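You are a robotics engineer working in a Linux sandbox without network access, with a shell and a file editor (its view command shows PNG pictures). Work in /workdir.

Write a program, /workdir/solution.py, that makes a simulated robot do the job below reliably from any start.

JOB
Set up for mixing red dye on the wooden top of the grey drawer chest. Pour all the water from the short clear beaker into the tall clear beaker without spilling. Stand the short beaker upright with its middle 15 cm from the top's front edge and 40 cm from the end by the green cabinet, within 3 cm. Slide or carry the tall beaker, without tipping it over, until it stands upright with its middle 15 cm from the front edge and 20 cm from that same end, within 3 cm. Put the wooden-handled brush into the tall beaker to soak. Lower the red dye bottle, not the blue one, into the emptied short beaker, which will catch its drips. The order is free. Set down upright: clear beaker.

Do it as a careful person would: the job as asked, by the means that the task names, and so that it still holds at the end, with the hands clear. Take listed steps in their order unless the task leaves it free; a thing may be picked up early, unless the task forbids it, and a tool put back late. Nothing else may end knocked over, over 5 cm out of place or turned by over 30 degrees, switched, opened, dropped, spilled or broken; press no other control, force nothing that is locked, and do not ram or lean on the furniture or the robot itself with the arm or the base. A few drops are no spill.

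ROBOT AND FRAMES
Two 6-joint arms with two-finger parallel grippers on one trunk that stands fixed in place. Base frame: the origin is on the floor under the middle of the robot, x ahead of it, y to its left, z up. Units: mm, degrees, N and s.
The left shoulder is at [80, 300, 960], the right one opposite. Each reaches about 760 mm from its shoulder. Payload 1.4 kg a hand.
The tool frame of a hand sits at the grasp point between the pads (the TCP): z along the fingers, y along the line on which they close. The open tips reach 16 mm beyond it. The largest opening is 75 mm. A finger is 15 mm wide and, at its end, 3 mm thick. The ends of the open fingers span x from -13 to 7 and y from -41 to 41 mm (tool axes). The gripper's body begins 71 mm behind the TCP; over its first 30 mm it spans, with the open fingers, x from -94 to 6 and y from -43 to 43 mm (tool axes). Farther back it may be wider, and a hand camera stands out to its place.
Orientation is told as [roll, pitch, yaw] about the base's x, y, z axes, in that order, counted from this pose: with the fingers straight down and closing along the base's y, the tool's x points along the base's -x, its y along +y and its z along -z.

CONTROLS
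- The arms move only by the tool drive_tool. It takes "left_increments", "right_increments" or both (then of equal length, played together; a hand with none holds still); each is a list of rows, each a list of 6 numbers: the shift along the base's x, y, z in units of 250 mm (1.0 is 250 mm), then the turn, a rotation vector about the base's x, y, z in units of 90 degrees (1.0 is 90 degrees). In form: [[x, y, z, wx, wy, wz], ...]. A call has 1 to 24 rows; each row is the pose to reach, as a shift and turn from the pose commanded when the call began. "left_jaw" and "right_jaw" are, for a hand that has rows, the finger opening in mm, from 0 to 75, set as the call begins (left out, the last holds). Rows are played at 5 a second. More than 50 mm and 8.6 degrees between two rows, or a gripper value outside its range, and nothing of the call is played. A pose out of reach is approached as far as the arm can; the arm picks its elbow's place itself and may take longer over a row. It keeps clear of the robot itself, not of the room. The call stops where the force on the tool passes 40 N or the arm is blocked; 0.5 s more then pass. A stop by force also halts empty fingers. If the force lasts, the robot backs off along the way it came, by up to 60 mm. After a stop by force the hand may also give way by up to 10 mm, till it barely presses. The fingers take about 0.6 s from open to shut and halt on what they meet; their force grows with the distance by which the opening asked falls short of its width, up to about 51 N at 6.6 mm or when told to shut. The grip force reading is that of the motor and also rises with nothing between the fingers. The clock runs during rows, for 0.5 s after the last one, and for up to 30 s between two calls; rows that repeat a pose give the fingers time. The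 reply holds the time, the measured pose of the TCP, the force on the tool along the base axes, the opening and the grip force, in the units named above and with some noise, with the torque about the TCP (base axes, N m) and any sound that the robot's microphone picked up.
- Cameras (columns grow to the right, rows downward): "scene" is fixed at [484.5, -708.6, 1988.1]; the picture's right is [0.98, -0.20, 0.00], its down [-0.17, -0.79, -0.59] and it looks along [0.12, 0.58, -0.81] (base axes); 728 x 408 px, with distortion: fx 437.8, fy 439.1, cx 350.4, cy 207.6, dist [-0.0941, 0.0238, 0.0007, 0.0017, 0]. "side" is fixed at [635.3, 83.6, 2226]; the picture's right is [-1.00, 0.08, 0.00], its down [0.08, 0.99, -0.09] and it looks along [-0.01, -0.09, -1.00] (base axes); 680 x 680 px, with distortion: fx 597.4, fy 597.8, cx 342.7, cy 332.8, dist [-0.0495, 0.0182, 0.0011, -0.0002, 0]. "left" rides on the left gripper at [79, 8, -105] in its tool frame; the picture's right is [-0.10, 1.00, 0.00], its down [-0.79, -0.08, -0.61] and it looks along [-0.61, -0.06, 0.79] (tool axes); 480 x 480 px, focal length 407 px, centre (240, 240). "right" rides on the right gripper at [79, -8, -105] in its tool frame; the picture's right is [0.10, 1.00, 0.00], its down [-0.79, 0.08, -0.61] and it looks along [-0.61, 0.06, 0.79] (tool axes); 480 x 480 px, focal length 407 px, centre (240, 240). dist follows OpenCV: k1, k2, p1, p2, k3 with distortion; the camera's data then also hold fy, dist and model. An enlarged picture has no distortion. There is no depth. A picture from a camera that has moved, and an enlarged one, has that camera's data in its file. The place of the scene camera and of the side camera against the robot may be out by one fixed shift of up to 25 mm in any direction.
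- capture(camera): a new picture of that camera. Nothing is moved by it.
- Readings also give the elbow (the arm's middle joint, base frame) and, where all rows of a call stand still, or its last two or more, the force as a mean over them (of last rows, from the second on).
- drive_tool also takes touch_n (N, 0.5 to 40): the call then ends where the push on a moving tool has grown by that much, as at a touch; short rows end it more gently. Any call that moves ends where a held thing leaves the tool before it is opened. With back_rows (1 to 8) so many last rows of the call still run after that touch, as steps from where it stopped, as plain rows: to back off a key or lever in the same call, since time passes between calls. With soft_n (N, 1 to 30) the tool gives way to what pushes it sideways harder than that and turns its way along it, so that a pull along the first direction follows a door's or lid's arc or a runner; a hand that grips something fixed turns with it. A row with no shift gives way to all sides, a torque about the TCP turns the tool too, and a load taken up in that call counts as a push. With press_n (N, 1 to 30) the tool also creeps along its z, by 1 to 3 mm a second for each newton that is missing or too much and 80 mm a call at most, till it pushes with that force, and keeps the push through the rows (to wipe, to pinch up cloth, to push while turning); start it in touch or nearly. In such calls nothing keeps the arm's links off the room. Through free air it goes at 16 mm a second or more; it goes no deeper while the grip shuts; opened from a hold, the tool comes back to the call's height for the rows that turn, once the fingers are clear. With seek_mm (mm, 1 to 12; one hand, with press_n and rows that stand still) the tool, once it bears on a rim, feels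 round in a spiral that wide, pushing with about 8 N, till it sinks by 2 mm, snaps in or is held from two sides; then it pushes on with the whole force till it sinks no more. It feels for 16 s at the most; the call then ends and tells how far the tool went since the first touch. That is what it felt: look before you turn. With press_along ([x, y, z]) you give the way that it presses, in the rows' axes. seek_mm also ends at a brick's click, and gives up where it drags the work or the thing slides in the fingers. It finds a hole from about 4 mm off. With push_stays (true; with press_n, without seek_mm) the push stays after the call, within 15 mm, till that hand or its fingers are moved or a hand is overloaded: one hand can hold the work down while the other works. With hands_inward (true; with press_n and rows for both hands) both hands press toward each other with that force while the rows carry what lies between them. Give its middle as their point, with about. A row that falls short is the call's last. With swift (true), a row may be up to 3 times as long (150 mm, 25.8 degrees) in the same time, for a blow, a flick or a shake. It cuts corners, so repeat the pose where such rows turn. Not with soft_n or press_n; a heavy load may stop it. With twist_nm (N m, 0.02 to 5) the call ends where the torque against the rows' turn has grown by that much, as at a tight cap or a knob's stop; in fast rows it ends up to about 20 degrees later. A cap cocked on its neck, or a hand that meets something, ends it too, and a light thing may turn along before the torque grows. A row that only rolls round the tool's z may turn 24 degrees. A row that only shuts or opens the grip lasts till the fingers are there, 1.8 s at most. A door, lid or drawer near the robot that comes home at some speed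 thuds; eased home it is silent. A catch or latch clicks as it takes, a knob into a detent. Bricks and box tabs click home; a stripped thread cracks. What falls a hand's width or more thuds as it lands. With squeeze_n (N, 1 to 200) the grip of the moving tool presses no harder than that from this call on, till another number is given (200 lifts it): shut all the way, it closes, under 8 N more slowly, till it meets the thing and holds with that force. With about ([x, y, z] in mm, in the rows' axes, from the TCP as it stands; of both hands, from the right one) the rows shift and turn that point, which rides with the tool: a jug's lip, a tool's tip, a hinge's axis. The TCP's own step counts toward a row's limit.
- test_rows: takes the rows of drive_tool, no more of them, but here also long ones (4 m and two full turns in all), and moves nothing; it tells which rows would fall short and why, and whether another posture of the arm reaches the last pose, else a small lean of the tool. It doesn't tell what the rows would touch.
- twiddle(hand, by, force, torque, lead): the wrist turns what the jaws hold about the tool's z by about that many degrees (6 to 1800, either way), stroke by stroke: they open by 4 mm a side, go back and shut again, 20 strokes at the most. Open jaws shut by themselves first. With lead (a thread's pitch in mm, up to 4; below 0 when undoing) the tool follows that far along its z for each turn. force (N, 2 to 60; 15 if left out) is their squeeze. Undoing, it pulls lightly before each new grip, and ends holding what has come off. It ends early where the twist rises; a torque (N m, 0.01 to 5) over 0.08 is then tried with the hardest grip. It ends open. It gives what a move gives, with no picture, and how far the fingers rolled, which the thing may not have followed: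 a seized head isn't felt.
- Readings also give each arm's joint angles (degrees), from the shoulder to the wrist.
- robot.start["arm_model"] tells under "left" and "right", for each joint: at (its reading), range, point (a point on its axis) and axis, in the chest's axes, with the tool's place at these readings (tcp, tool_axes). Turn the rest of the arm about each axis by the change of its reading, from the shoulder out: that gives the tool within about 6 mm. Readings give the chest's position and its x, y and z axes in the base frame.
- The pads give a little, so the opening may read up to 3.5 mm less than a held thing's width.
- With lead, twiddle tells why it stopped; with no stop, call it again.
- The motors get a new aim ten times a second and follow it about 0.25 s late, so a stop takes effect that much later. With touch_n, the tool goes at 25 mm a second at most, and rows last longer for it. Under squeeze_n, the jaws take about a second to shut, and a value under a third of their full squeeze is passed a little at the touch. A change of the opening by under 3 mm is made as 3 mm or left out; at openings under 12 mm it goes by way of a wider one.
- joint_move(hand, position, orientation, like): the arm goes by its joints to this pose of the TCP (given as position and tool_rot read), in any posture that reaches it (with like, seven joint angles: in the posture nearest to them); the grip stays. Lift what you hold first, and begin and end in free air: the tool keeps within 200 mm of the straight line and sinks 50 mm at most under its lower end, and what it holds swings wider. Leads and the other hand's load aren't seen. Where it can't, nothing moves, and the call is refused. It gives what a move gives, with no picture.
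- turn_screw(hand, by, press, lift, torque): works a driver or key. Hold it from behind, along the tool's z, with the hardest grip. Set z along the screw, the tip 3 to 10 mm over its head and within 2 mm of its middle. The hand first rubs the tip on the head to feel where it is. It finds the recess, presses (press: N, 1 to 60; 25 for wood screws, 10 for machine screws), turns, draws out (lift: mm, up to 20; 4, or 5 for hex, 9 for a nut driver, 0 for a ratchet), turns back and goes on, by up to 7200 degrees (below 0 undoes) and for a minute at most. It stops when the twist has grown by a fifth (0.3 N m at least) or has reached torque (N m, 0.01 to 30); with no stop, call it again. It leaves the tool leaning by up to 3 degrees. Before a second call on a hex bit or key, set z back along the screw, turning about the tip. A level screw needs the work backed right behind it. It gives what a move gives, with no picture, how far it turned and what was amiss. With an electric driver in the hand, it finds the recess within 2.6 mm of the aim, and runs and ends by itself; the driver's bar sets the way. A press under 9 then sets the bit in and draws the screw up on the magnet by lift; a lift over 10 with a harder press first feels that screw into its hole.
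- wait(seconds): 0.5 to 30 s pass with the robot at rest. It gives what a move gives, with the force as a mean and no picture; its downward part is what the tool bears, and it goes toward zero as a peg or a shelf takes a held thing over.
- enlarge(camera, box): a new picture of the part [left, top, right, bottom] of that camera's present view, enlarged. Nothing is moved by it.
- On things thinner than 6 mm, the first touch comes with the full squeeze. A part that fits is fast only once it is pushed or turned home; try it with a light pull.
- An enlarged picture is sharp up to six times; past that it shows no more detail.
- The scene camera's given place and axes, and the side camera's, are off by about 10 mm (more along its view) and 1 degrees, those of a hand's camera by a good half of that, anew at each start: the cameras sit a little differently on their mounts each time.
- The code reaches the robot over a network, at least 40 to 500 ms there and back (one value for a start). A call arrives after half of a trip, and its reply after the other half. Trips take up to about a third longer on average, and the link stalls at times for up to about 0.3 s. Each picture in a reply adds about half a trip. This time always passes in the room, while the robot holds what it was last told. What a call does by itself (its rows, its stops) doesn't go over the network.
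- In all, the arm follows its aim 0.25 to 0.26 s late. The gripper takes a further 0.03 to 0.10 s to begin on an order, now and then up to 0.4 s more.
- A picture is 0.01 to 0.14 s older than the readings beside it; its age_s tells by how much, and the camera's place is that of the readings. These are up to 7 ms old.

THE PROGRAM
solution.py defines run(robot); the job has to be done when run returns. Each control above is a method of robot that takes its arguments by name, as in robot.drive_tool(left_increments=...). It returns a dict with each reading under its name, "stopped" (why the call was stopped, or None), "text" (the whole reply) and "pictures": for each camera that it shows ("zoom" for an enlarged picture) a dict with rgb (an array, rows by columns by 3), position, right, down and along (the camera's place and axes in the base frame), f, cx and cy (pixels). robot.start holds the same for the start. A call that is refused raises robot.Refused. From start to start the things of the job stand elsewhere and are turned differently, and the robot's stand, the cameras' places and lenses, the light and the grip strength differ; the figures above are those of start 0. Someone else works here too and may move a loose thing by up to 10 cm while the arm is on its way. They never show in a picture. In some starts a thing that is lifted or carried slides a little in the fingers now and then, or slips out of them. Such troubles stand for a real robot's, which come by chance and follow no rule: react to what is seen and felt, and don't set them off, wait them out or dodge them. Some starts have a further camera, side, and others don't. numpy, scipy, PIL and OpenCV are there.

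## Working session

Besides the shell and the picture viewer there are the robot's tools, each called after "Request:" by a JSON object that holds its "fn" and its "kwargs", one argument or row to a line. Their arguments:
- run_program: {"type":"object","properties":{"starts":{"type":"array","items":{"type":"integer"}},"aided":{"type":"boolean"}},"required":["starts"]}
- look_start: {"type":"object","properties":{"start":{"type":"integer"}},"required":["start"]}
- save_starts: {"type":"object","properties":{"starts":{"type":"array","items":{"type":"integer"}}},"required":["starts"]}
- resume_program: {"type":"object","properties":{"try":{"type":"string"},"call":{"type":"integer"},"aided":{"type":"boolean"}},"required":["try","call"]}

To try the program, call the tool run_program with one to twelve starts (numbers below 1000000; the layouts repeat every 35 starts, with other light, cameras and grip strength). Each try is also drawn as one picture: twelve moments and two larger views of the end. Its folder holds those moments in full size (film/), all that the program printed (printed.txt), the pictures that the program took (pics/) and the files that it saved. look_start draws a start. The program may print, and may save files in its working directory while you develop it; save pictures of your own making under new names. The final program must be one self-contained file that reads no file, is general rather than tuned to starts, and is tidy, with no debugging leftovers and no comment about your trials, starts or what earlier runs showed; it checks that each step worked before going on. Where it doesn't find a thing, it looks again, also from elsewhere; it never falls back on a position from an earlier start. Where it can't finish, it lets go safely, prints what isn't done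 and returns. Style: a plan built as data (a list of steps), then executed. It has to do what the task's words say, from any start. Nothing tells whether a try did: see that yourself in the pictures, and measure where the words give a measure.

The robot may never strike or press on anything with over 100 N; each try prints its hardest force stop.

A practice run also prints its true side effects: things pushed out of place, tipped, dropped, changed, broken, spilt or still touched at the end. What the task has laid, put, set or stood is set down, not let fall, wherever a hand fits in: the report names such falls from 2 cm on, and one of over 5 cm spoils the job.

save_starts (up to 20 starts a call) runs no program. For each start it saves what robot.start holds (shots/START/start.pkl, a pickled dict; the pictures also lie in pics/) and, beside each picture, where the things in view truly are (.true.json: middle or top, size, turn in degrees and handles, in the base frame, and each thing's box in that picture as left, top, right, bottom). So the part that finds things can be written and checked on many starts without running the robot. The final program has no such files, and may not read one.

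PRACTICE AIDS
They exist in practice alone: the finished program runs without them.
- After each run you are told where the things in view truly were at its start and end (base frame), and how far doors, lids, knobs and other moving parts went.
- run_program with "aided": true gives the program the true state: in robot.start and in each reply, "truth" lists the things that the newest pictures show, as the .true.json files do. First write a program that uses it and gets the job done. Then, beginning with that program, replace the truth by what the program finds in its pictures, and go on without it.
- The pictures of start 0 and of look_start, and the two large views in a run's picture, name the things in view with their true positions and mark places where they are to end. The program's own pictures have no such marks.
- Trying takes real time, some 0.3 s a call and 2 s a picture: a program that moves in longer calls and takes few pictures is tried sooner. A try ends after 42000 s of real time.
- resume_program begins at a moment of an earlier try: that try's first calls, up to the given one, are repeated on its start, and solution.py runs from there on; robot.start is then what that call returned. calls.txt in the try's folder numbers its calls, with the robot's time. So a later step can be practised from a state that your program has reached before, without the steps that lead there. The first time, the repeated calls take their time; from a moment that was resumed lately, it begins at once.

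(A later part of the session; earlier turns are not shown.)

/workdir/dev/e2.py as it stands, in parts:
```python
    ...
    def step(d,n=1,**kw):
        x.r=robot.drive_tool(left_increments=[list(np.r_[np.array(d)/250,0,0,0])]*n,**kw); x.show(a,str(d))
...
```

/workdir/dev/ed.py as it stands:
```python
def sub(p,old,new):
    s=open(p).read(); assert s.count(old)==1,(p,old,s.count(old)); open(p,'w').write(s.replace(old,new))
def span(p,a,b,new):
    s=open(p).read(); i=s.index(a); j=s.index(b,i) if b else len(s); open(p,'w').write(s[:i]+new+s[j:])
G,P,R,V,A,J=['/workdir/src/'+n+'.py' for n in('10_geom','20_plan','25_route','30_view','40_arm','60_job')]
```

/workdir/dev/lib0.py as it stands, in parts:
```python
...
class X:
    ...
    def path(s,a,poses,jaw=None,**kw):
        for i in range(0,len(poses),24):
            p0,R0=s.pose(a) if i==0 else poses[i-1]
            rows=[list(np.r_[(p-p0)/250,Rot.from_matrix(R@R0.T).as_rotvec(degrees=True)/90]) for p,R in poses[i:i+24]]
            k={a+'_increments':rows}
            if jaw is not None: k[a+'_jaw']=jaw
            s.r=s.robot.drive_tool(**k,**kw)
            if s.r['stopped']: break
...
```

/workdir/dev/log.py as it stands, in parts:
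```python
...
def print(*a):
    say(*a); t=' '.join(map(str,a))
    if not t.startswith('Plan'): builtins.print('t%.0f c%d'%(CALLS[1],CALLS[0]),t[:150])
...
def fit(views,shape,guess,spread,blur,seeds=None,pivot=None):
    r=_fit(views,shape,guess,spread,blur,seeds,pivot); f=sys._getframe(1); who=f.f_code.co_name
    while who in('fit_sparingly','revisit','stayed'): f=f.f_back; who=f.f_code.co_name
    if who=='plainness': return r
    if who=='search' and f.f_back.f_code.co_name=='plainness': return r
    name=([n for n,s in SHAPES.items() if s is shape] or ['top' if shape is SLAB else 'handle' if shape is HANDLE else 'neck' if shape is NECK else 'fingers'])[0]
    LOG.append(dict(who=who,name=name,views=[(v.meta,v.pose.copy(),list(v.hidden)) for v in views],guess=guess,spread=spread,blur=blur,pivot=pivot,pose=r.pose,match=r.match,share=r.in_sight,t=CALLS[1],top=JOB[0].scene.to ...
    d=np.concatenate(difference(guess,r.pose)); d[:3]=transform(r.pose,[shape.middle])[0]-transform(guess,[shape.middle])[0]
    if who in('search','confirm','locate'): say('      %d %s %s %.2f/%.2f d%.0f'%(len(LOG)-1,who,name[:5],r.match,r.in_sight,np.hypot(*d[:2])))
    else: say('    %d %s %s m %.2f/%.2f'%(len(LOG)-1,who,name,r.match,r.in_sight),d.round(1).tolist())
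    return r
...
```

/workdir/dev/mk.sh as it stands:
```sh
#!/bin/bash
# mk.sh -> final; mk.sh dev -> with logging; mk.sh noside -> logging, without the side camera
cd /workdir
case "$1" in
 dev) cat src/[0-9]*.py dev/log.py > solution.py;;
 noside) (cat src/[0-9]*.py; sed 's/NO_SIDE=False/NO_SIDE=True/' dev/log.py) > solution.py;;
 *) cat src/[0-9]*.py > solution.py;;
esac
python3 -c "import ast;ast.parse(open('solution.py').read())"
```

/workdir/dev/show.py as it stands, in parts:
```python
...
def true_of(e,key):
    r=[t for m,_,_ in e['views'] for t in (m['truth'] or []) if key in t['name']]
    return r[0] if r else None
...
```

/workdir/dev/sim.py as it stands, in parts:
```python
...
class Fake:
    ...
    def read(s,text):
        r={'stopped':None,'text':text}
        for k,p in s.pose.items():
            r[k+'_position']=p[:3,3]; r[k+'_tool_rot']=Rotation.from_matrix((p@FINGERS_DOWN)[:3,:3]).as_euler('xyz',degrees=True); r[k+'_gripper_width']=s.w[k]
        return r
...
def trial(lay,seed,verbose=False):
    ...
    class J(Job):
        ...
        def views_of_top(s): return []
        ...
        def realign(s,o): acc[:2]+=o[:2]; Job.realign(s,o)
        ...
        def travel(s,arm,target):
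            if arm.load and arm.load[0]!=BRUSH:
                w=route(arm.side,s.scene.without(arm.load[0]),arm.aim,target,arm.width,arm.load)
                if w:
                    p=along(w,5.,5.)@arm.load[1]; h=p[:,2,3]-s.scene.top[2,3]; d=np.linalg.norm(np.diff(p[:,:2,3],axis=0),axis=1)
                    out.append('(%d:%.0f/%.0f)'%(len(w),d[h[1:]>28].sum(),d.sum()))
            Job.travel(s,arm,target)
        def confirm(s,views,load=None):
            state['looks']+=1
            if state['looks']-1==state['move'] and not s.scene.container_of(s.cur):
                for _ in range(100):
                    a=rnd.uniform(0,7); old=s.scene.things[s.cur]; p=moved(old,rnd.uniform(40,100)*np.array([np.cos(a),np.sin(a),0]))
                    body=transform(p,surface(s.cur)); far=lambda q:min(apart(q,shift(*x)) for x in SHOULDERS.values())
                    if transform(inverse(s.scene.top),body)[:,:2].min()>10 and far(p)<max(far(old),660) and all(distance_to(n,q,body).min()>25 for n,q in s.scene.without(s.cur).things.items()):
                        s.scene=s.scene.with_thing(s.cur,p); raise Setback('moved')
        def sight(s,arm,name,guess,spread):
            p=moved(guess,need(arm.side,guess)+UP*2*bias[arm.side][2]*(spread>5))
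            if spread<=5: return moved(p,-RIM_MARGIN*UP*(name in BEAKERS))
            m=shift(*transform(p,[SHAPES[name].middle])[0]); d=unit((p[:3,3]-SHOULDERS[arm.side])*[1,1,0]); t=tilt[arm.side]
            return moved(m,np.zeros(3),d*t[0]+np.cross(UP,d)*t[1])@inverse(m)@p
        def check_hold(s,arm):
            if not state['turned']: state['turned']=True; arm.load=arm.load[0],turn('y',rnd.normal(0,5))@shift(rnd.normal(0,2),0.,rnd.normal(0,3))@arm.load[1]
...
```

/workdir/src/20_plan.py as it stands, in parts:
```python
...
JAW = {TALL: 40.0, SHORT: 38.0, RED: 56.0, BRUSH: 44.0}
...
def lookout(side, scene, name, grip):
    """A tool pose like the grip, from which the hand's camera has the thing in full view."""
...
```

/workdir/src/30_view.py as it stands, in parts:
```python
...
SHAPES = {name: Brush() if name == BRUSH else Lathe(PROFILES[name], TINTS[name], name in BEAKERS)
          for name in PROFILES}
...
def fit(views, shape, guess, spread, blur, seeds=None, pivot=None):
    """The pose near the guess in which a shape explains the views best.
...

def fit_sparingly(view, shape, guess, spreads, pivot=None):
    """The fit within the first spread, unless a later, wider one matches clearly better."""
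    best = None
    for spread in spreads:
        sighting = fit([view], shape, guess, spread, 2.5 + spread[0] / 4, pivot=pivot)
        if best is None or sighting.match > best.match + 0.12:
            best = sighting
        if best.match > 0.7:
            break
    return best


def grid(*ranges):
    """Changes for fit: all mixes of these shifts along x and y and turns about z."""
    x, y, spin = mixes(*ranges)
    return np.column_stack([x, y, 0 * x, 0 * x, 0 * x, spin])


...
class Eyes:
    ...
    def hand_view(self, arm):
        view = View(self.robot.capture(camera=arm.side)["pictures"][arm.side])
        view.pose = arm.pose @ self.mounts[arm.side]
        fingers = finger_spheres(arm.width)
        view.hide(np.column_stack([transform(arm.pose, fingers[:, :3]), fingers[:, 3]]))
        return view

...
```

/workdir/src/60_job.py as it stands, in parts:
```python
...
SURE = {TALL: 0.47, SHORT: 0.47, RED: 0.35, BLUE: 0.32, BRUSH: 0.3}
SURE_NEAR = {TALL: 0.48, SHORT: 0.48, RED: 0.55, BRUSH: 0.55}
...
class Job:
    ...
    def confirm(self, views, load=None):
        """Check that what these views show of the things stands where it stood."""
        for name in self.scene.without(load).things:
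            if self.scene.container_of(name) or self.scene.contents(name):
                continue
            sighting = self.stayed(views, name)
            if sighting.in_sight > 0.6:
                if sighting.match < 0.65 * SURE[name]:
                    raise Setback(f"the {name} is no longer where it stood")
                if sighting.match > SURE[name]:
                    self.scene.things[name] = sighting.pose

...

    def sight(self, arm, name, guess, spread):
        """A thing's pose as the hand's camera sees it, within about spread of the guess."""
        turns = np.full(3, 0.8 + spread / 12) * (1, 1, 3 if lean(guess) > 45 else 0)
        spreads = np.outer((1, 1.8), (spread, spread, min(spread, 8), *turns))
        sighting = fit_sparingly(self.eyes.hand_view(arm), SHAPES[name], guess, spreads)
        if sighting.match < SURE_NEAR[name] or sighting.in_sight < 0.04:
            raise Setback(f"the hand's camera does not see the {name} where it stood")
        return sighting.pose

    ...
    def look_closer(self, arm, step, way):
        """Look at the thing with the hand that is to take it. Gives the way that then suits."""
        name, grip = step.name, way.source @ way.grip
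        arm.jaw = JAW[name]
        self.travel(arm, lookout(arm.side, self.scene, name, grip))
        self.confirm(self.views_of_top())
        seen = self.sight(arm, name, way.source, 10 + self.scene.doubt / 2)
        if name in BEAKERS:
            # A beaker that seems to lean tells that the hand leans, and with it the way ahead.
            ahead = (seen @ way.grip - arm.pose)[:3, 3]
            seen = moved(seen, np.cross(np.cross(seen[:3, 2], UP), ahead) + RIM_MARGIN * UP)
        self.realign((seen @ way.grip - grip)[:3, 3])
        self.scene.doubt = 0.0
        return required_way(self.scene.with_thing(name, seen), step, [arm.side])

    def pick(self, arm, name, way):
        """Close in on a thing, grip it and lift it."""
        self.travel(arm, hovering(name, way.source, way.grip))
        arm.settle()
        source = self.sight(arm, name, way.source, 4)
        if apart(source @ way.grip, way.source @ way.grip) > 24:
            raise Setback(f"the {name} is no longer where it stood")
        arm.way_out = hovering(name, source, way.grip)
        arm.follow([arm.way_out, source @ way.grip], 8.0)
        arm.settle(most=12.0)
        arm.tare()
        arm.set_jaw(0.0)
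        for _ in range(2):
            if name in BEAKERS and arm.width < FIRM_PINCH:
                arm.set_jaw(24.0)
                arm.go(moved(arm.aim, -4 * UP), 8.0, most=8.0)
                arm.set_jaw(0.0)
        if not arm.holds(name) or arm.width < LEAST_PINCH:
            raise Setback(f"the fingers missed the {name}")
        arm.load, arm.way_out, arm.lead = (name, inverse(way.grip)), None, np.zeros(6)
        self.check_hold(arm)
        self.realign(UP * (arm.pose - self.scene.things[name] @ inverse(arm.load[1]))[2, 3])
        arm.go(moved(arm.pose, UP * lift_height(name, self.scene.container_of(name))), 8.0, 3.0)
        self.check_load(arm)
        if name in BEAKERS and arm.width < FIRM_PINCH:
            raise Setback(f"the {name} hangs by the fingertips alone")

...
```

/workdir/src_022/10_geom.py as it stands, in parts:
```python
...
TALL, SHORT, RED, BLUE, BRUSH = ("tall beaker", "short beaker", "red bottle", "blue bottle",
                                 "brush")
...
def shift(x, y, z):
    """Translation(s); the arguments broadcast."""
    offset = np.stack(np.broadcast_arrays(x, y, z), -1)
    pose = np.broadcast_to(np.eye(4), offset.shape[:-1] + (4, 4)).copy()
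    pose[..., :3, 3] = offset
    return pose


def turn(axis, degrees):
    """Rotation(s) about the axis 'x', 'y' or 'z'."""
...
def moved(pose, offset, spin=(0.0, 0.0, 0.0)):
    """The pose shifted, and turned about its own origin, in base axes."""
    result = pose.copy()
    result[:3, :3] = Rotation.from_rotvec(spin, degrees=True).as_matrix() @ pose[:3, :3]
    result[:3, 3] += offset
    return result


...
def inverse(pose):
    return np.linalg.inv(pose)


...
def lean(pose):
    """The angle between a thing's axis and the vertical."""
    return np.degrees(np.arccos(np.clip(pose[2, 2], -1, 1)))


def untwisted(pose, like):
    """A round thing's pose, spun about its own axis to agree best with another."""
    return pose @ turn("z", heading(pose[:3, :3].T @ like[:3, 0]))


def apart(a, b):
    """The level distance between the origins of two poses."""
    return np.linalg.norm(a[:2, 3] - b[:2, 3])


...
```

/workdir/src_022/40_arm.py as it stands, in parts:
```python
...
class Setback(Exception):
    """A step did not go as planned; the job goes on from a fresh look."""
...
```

View /workdir/v/show.png

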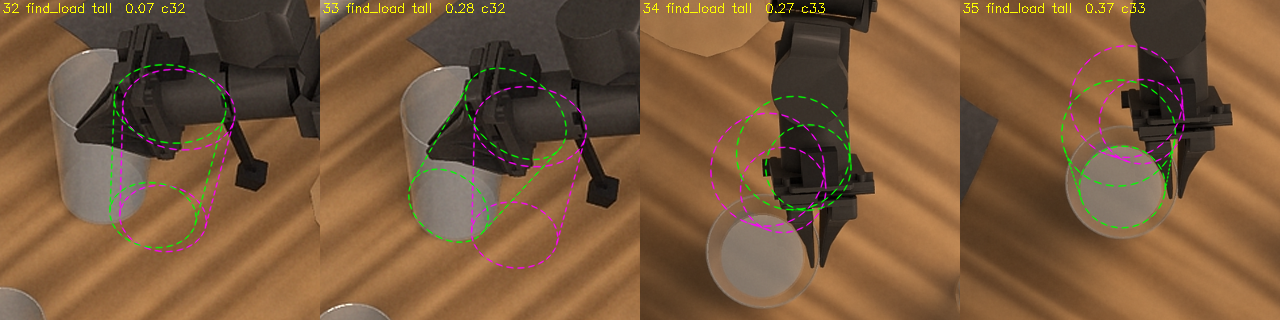

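```bash
cd /workdir; grep -n "" runs/025_start525/log.txt | sed -n 22,36p | cut -c1-160; cd dev; cat > t_off.py <<'EOF'
import re,glob,sys,numpy as np
first,later,tot,load=[],[],[],[]
for f in sorted(glob.glob('/workdir/runs/01[7-9]*/log.txt')+glob.glob('/workdir/runs/0[2-9]*/log.txt')):
    L=[l for l in open(f) if not l.startswith('      ')]; n=0; acc=np.zeros(2); mx=0
    for a,b in zip(L,L[1:]):
        m=re.match(r'  realign \[(.*)\]',b)
        if not m: continue
        o=np.array(m[1].split(),float)[:2]; acc+=o; mx=max(mx,np.hypot(*acc)); r=(round(np.hypot(*o)),f.split('/')[3])
        if ' sight ' in a: (later if n else first).append(r+(a.split()[2],)); n+=1
        elif 'find_load' in a: load.append(r+(a.split()[2],))
    tot.append((round(mx),f.split('/')[3]))
for k,v in dict(first=first,later=later,total=tot,load=load).items(): print(k,len(v),np.percentile([x[0] for x in v],[50,90,95]),sorted(v)[::-1][:12])
EOF
python3 t_off.py; python3 - <<'EOF'
from show import *
d,L=load('025_start525')
for i,e in enumerate(L[:29]):
    t=true_of(e,'measuring')
    if t and e['name']==TALL: print(i,e['who'],e['views'][0][0]['call'],t['centre'],round(e['match'],2),round(e['share'],2))
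EOF
```

```text
22:    20 tie_together brush m 0.65/1.00 [0.1, 0.2, 0.0, -0.0, -0.0, -0.2]
23:Plan: set the tall beaker aside; stand the tall beaker at its place; pour the water and stand the short beaker at its place; put the red bottle into the shor
24:== set the tall beaker aside: right pitch 58 cost 27
25:      21 confirm short 0.69/2.00 d0
26:      22 confirm tall  0.63/2.00 d74
27:      23 confirm red b 0.53/2.00 d1
28:      24 confirm blue  0.48/2.00 d1
29:      25 confirm brush 0.55/1.41 d2
30:    26 sight tall beaker m 0.42/0.59 [15.3, 31.5, 7.1, 2.5, 1.5, -0.0]
31:    27 sight tall beaker m 0.59/0.83 [59.9, 69.4, 17.3, 5.7, 0.2, -0.0]
32:  realign [60.3 59.2 12.7]
33:== set the tall beaker aside: right pitch 72 cost 95
34:  settle right t58 c21 [637, 34, 1114] err [0, 0, 2, 0, 0, 0] lead [-4, 0, 14, 1, -1, 0] w 40.0
35:    28 sight tall beaker m 0.62/0.21 [-5.0, 12.8, -4.0, 0.2, 1.3, 0.0]
36:    29 sight tall beaker m 0.62/0.21 [-8.8, 15.9, -3.9, -0.0, 1.0, -0.0]
first 51 [12. 23. 25.] [(85, '025_start525', 'tall'), (29, '025_start524', 'tall'), (25, '021_start128', 'tall'), (25, '021_start109', 'tall'), (24, '021_start107', 'tall'), (23, '023_start407', 'short'), (21, '021_start139', 'tall'), (20, '025_start528', 'brush'), (20, '018_start80', 'tall'), (18, '023_start404', 'brush'), (18, '023_start401', 'red'), (18, '018_start101', 'tall')]
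later 210 [ 8.   19.   21.55] [(68, '025_start525', 'tall'), (41, '021_start137', 'short'), (33, '021_start137', 'short'), (32, '021_start107', 'tall'), (31, '025_start522', 'brush'), (29, '023_start401', 'brush'), (27, '021_start122', 'brush'), (25, '021_start125', 'red'), (23, '018_start86', 'tall'), (22, '025_start527', 'tall'), (22, '019_start77', 'tall'), (21, '019_start90', 'red')]
total 64 [23.   34.   36.85] [(85, '025_start525'), (44, '020_start128'), (39, '021_start128'), (37, '020_start109'), (36, '025_start519'), (36, '021_start107'), (34, '021_start139'), (34, '021_start137'), (34, '018_start90'), (31, '020_start116'), (31, '019_start87'), (29, '025_start524')]
load 682 [ 5. 12. 15.] [(35, '020_start88', 'tall'), (25, '020_start90', 'tall'), (23, '019_start96', 'brush'), (22, '025_start522', 'brush'), (22, '020_start88', 'tall'), (22, '018_start90', 'short'), (22, '018_start90', 'short'), (21, '020_start137', 'red'), (20, '019_start88', 'brush'), (19, '019_start88', 'tall'), (19, '019_start88', 'red'), (19, '019_start87', 'tall')]
7 search 11 [621.0, -32.0, 995.0] 0.68 2.0
13 tie_together 11 [621.0, -32.0, 995.0] 0.68 1.0
14 tie_together 12 [621.0, -32.0, 995.0] 0.75 1.0
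22 confirm 14 [677.0, 18.0, 995.0] 0.63 2.0
26 sight 16 [677.0, 18.0, 995.0] 0.42 0.59
27 sight 16 [677.0, 18.0, 995.0] 0.59 0.83
28 sight 22 [677.0, 18.0, 995.0] 0.62 0.21
```

```bash
cd /workdir/dev; python3 - <<'EOF'
import re,glob
R=[]
for f in sorted(glob.glob('/workdir/runs/019*/log.txt')+glob.glob('/workdir/runs/0[2-9]*/log.txt')):
    for m in re.finditer(r'(\d+) confirm (.{5}) ([-\d.]+)/([\d.]+) d(\d+)',open(f).read()):
        if float(m[4])>.6: R.append((int(m[5]),f.split('/')[3],m[1],m[2],m[3],m[4]))
print(len(R))
for r in sorted(R)[::-1][:48]: print(*r)
EOF
```

```text
2532
74 025_start525 22 tall  0.63 2.00
23 025_start524 62 tall  0.09 1.57
22 021_start137 62 short 0.24 0.67
17 023_start404 139 red b 0.53 0.73
16 023_start407 31 blue  0.23 0.72
16 023_start404 145 red b 0.51 2.00
14 023_start407 50 red b 0.51 0.66
14 021_start137 74 short 0.46 0.86
13 023_start407 40 red b 0.40 1.30
13 023_start407 32 red b 0.33 1.69
13 023_start407 24 red b 0.32 1.76
13 023_start407 154 blue  0.36 2.00
12 025_start527 261 brush 0.39 0.72
12 023_start407 74 blue  0.35 2.00
12 023_start407 121 blue  0.33 1.62
12 023_start407 106 blue  0.38 2.00
12 021_start128 79 brush 0.78 0.68
12 021_start128 52 brush 0.62 1.00
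12 021_start122 55 brush 0.64 1.00
12 021_start122 137 brush 0.62 0.88
11 025_start527 224 brush 0.43 0.68
11 023_start401 68 brush 0.49 1.00
11 021_start128 33 brush 0.66 0.89
11 021_start128 114 brush 0.67 1.00
11 021_start122 110 brush 0.62 0.80
10 023_start407 33 brush 0.69 1.24
10 023_start403 149 brush 0.61 1.07
10 020_start88 38 tall  -0.07 1.00
10 019_start78 40 brush 0.27 1.16
9 025_start527 234 brush 0.58 0.75
9 023_start407 25 brush 0.60 1.12
9 023_start404 21 red b 0.62 1.00
9 023_start401 58 brush 0.69 1.07
9 021_start128 152 brush 0.70 0.70
9 021_start122 23 brush 0.66 0.85
9 019_start78 49 brush 0.54 1.84
8 023_start404 120 blue  0.48 0.93
8 023_start404 119 red b 0.54 1.19
8 021_start107 166 red b 0.26 1.00
8 020_start128 148 brush 0.72 0.75
8 020_start111 114 blue  0.38 0.70
8 019_start90 81 red b 0.56 1.05
8 019_start90 147 blue  0.38 2.00
8 019_start88 55 blue  0.46 0.87
8 019_start88 154 blue  0.39 1.00
8 019_start86 115 blue  0.47 1.00
8 019_start83 24 brush 0.37 0.97
7 023_start404 24 tall  0.55 1.05
```

```bash
cd /workdir/dev; python3 - <<'EOF'
from ed import *
sub(J,'''                if sighting.match < 0.65 * SURE[name]:
                    raise''','''                strayed = apart(sighting.pose, self.scene.things[name])
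                if sighting.match < 0.65 * SURE[name] or strayed > 30:
                    raise''')
span(J,'    def sight(self','    def check_hold(','''    def sight(self, arm, name, way, spread):
        """A thing's pose as the hand's camera sees it, within about spread of the way's."""
        turns = np.full(3, 0.8 + spread / 12) * (1, 1, 3 if lean(way.source) > 45 else 0)
        spreads = np.outer((1, 1.8), (spread, spread, min(spread, 8), *turns))
        seen = fit_sparingly(self.eyes.hand_view(arm), SHAPES[name], way.source, spreads)
        strayed = apart(seen.pose @ way.grip, way.source @ way.grip)
        if seen.match < SURE_NEAR[name] or seen.in_sight < 0.04 or strayed > 12 + 3 * spread:
            raise Setback(f"the hand's camera does not see the {name} where it stood")
        return seen.pose

''')
sub(J,'''        name, grip = step.name, way.source @ way.grip
        arm.jaw = JAW[name]
        self.travel(arm, lookout(arm.side, self.scene, name, grip))
        self.confirm(self.views_of_top())
        seen = self.sight(arm, name, way.source, 10 + self.scene.doubt / 2)
''','''        name, arm.jaw = step.name, JAW[step.name]
        self.travel(arm, lookout(arm.side, self.scene, name, way.source @ way.grip))
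        self.confirm(self.views_of_top())
        way = replace(way, source=untwisted(self.scene.things[name], way.source))
        seen = self.sight(arm, name, way, 10 + self.scene.doubt / 2)
''')
sub(J,"self.realign((seen @ way.grip - grip)[:3, 3])","self.realign(((seen - way.source) @ way.grip)[:3, 3])")
sub(J,'''        source = self.sight(arm, name, way.source, 4)
        if apart(source @ way.grip, way.source @ way.grip) > 24:
            raise Setback(f"the {name} is no longer where it stood")
''','''        source = self.sight(arm, name, way, 4)
''')
span(V,'def fit_sparingly(','def grid(','''def fit_sparingly(view, shape, guess, spreads, pivot=None):
    """The fit within the first spread, unless a later, wider one matches clearly better
    with a believable turn."""
    best = None
    for spread in spreads:
        sighting = fit([view], shape, guess, spread, 2.5 + spread[0] / 4, pivot=pivot)
        believable = lean(inverse(guess) @ sighting.pose) < 25
        if best is None or believable and sighting.match > best.match + 0.12:
            best = sighting
        if best.match > 0.7:
            break
    return best


''')
sub('sim.py',"def sight(s,arm,name,guess,spread):\n","def sight(s,arm,name,way,spread):\n            guess=way.source\n")
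EOF
cat > t_stray.py <<'EOF'
from show import *
# displacement at about the grip point for the hand camera's sightings that were accepted
R=[]
for d in sorted(glob.glob('/workdir/runs/019*')+glob.glob('/workdir/runs/02[0135-9]*')):
    if not os.path.exists(d+'/log.pkl'): continue
    _,L=load(d); best=None
    for i,e in enumerate(L):
        if e['who']!='sight': continue
        if L[i-1]['who']=='sight' and L[i-1]['t']==e['t']:
            if e['match']>L[i-1]['match']+.12: R.pop()
            else: continue
        g=shift(0.,0.,{TALL:140.,SHORT:90.,RED:121.,BRUSH:167.}[e['name']])
        R.append((round(apart(e['pose']@g,e['guess']@g)),d[-12:],i,e['name'],round(e['match'],2),round(min(x['spread'][0] for x in L[i-1:i+1] if x['who']=='sight' and x['t']==e['t']))))
for sp in (4,10,20):
    r=sorted([x for x in R if x[5]==sp and x[4]>.48])[::-1]; print(sp,len(r),r[:8])
for n in JAW: print(n,sorted([(x[4],x[1],x[2]) for x in R if x[3]==n])[:8])
EOF
python3 t_stray.py
```

```text
4 193 [(41, '021_start137', 171, 'brush', np.float64(0.61), 4), (16, '/019_start86', 133, 'brush', np.float64(0.89), 4), (15, '023_start403', 181, 'brush', np.float64(0.9), 4), (15, '019_start101', 17, 'tall beaker', np.float64(0.67), 4), (14, '023_start405', 37, 'tall beaker', np.float64(0.63), 4), (14, '023_start401', 208, 'brush', np.float64(0.94), 4), (14, '021_start122', 156, 'brush', np.float64(0.92), 4), (14, '/019_start90', 51, 'tall beaker', np.float64(0.84), 4)]
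10 161 [(69, '025_start525', 72, 'tall beaker', np.float64(0.73), 10), (39, '021_start137', 98, 'short beaker', np.float64(0.7), 10), (32, '021_start107', 46, 'tall beaker', np.float64(0.72), 10), (31, '025_start522', 236, 'brush', np.float64(0.75), 10), (29, '023_start401', 207, 'brush', np.float64(0.75), 10), (27, '021_start122', 155, 'brush', np.float64(0.81), 10), (25, '021_start125', 105, 'red bottle', np.float64(0.85), 10), (22, '025_start527', 67, 'tall beaker', np.float64(0.73), 10)]
20 37 [(87, '025_start525', 27, 'tall beaker', np.float64(0.59), 20), (27, '025_start524', 26, 'tall beaker', np.float64(0.66), 20), (27, '023_start404', 16, 'brush', np.float64(0.77), 20), (25, '021_start109', 14, 'tall beaker', np.float64(0.77), 20), (24, '021_start128', 14, 'tall beaker', np.float64(0.65), 20), (23, '021_start139', 14, 'tall beaker', np.float64(0.68), 20), (22, '023_start407', 16, 'short beaker', np.float64(0.74), 20), (20, '021_start107', 14, 'tall beaker', np.float64(0.58), 20)]
tall beaker [(np.float64(0.08), '/019_start90', 17), (np.float64(0.2), '/019_start90', 34), (np.float64(0.33), '/019_start87', 17), (np.float64(0.53), '025_start517', 28), (np.float64(0.54), '025_start518', 28), (np.float64(0.55), '021_start125', 15), (np.float64(0.56), '025_start526', 26), (np.float64(0.58), '021_start107', 14)]
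short beaker [(np.float64(0.44), '021_start137', 82), (np.float64(0.5), '/019_start87', 59), (np.float64(0.55), '/019_start75', 118), (np.float64(0.6), '021_start135', 42), (np.float64(0.6), '025_start517', 69), (np.float64(0.62), '/019_start75', 119), (np.float64(0.63), '019_start101', 41), (np.float64(0.65), '/019_start88', 67)]
red bottle [(np.float64(0.6), '025_start522', 138), (np.float64(0.6), '025_start522', 190), (np.float64(0.68), '/019_start97', 108), (np.float64(0.71), '/019_start90', 117), (np.float64(0.72), '025_start521', 137), (np.float64(0.73), '019_start101', 82), (np.float64(0.74), '/019_start83', 107), (np.float64(0.75), '021_start122', 129)]
brush [(np.float64(0.34), '025_start523', 245), (np.float64(0.6), '025_start517', 223), (np.float64(0.61), '021_start137', 171), (np.float64(0.67), '021_start122', 173), (np.float64(0.72), '/019_start97', 131), (np.float64(0.72), '021_start122', 172), (np.float64(0.72), '021_start137', 169), (np.float64(0.73), '019_start101', 127)]
```

```bash
cd /workdir/dev; python3 - <<'EOF'
from ed import *
sub(J,'''    def sight(self, arm, name, way, spread):
        """A thing's pose as the hand's camera sees it, within about spread of the way's."""
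''','''    def sight(self, arm, name, way, spread, most):
        """A thing's pose as the hand's camera sees it, within about spread of the way's. If
        it is more than `most` off, the thing has been moved."""
''')
sub(J,"strayed > 12 + 3 * spread:","strayed > most:")
sub(J,"        seen = self.sight(arm, name, way, 10 + self.scene.doubt / 2)\n","""        seen = self.sight(arm, name, way, spread=10 + self.scene.doubt / 2,
                          most=40 + 8 * len(self.scene.failures))
""")
sub(J,"self.sight(arm, name, way, 4)","self.sight(arm, name, way, spread=4, most=24)")
sub('sim.py',"def sight(s,arm,name,way,spread):","def sight(s,arm,name,way,spread,most):")
sub('log.py',"if who in('search','confirm','locate')","if who in('search','confirm','locate','tie_together')")
EOF
cat > t_moves.py <<'EOF'
from show import *
# how far things were moved by the other person, and how much of the target the fixed cameras showed at the look
N={TALL:'measuring beaker',SHORT:'rinse beaker',BRUSH:'cement brush'}
import collections; C=collections.Counter()
for d in sorted(glob.glob('/workdir/runs/019*')+glob.glob('/workdir/runs/02[0135-9]*')):
    if not os.path.exists(d+'/log.pkl'): continue
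    _,L=load(d)
    for i,e in enumerate(L):
        if e['who']=='sight' and L[i-1]['who']=='confirm':
            c=[x for x in L[i-5:i] if x['who']=='confirm' and x['name']==e['name']]
            if c: C[len(c[-1]['views']),e['views'][0][0]['cam'],bool(c[-1]['share']>.6)]+=1
print(sorted(C.items()))
EOF
python3 t_moves.py
```

```text
[((1, 'left', False), 3), ((1, 'left', True), 34), ((1, 'right', True), 4), ((2, 'left', False), 1), ((2, 'left', True), 116), ((2, 'right', True), 40)]
```

```bash
cd /workdir/dev; cat > scan.py <<'EOF'
import re,glob,sys,numpy as np
for f in sorted(sum((glob.glob('/workdir/runs/%s*/log.txt'%a) for a in sys.argv[1:]),[])):
    out=[]; grp=[]; step=''
    for l in list(open(f))+['']:
        m=re.match(r'    (\d+) (check_hold|find_load|sight) (.*?) m ([-\d.]+)/([\d.]+) (\[.*\])',l)
        if m and (not grp or m[2]==grp[0][1]): grp.append((int(m[1]),m[2],m[3][:5],float(m[4]),float(m[5]),eval(m[6]))); continue
        if grp:
            best=grp[0]
            for g in grp[1:]:
                if g[3]>best[3]+(.12 if g[1]!='find_load' else 0): best=g
            if best[3]<(.56 if best[1]!='find_load' else .40) or np.linalg.norm(best[5][3:])>11 or np.linalg.norm(best[5][:3])>33: out.append('#%d %s %s %.2f %s'%(*best[:4],np.round(best[5]).astype(int).tolist()))
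        grp=[]
        if l.startswith('== '):
            step=l.strip()
            if int(step.split()[-1])>60: out.append(step[3:])
        if m:=re.match(r'  (settle|set_jaw) (\w+) t\d+ (c\d+) (\[.*?\]) err (\[.*?\]) lead (\[.*?\])',l):
            if m[1]=='settle' and (np.linalg.norm(eval(m[5])[:3])>10 or np.linalg.norm(eval(m[6])[:3])>60): out.append('%s err %s lead %s'%(m[3],m[5],m[6]))
        if m:=re.match(r'  sink (\d+)->(-?\d+) \w+ t\d+ (c\d+)',l):
            if not -22<int(m[2])<12: out.append(m[0].strip())
        if m:=re.match(r'  hold: lean ([\d.]+) w ([\d.]+)',l):
            if float(m[2])<4.2: out.append(m[0].strip())
        if l.startswith(('Setback','The ')) or '!!' in l and 'left the tool' not in l: out.append(l.strip()[:110])
    print(f.split('/')[3],' | '.join(out))
EOF
python3 scan.py 025; cd ..; dev/mk.sh dev
```

```text
025_start517 #28 sight tall  0.53 [5, -1, -4, 0, -1, 0] | c225 err [2, 3, 11, 0, 0, 0] lead [-4, -5, -20, 1, 2, -1]
025_start518 #28 sight tall  0.54 [6, -3, -5, -1, -1, 0] | #138 check_hold short 0.53 [4, 3, 1, -1, 0, 1]
025_start519 !! [1, 2.3] None ['left hand out of reach, approached as far as the arm can: row 8 (row 8: joint 4 at its end  | #81 check_hold tall  0.55 [2, 2, 0, 1, -1, 0] | c238 err [-4, 1, 15, 0, 0, 0] lead [4, -1, -14, -1, 1, 0]
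025_start520 
025_start521 
025_start522 !! [23, 58.0] None ['left hand out of reach, approached as far as the arm can: row 3 (row 3: the arm is stretc | #30 check_hold tall  0.82 [32, -14, 8, -8, -9, 0] | #142 check_hold red b 0.72 [-37, -44, 27, -43, 36, 2] | Setback: no way to put the red bottle into the short beaker with this grip | sink 62->42 left t298 c152 | Setback: no way to set the red bottle down | sink 36->35 left t307 c157 | c185 err [0, 0, -11, 0, 1, 0] lead [-1, -3, 34, 0, -5, 0]
025_start523 Setback: stopped in row 7 (left hand): the held thing left the tool; the commanded pose is now the measured on | #245 sight brush 0.34 [-4, 8, -4, 0, 0, -6] | Setback: the hand's camera does not see the brush where it stood
025_start524 Setback: the tall beaker is no longer where it stood | c239 err [-1, -5, 12, 0, 0, 0] lead [0, 3, -8, 1, 2, 1]
025_start525 #27 sight tall  0.59 [60, 69, 17, 6, 0, 0] | set the tall beaker aside: right pitch 72 cost 95 | #35 find_load tall  0.37 [45, 17, 9, 5, -15, -1] | #44 find_load tall  0.36 [48, 15, 9, 10, -17, 0] | #72 sight tall  0.73 [-43, -56, 2, -3, -1, 0]
025_start526 set the tall beaker aside: right pitch 67 cost 70 | set the tall beaker aside: right pitch 67 cost 68 | Setback: the tall beaker did not end at its place | #189 check_hold short 0.53 [2, 2, -1, 2, -2, 3] | #234 find_load red b 0.80 [-3, 8, 1, 9, -10, 1]
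025_start527 hold: lean 3.7 w 3.4 | Setback: the tall beaker did not end at its place
025_start528 
```

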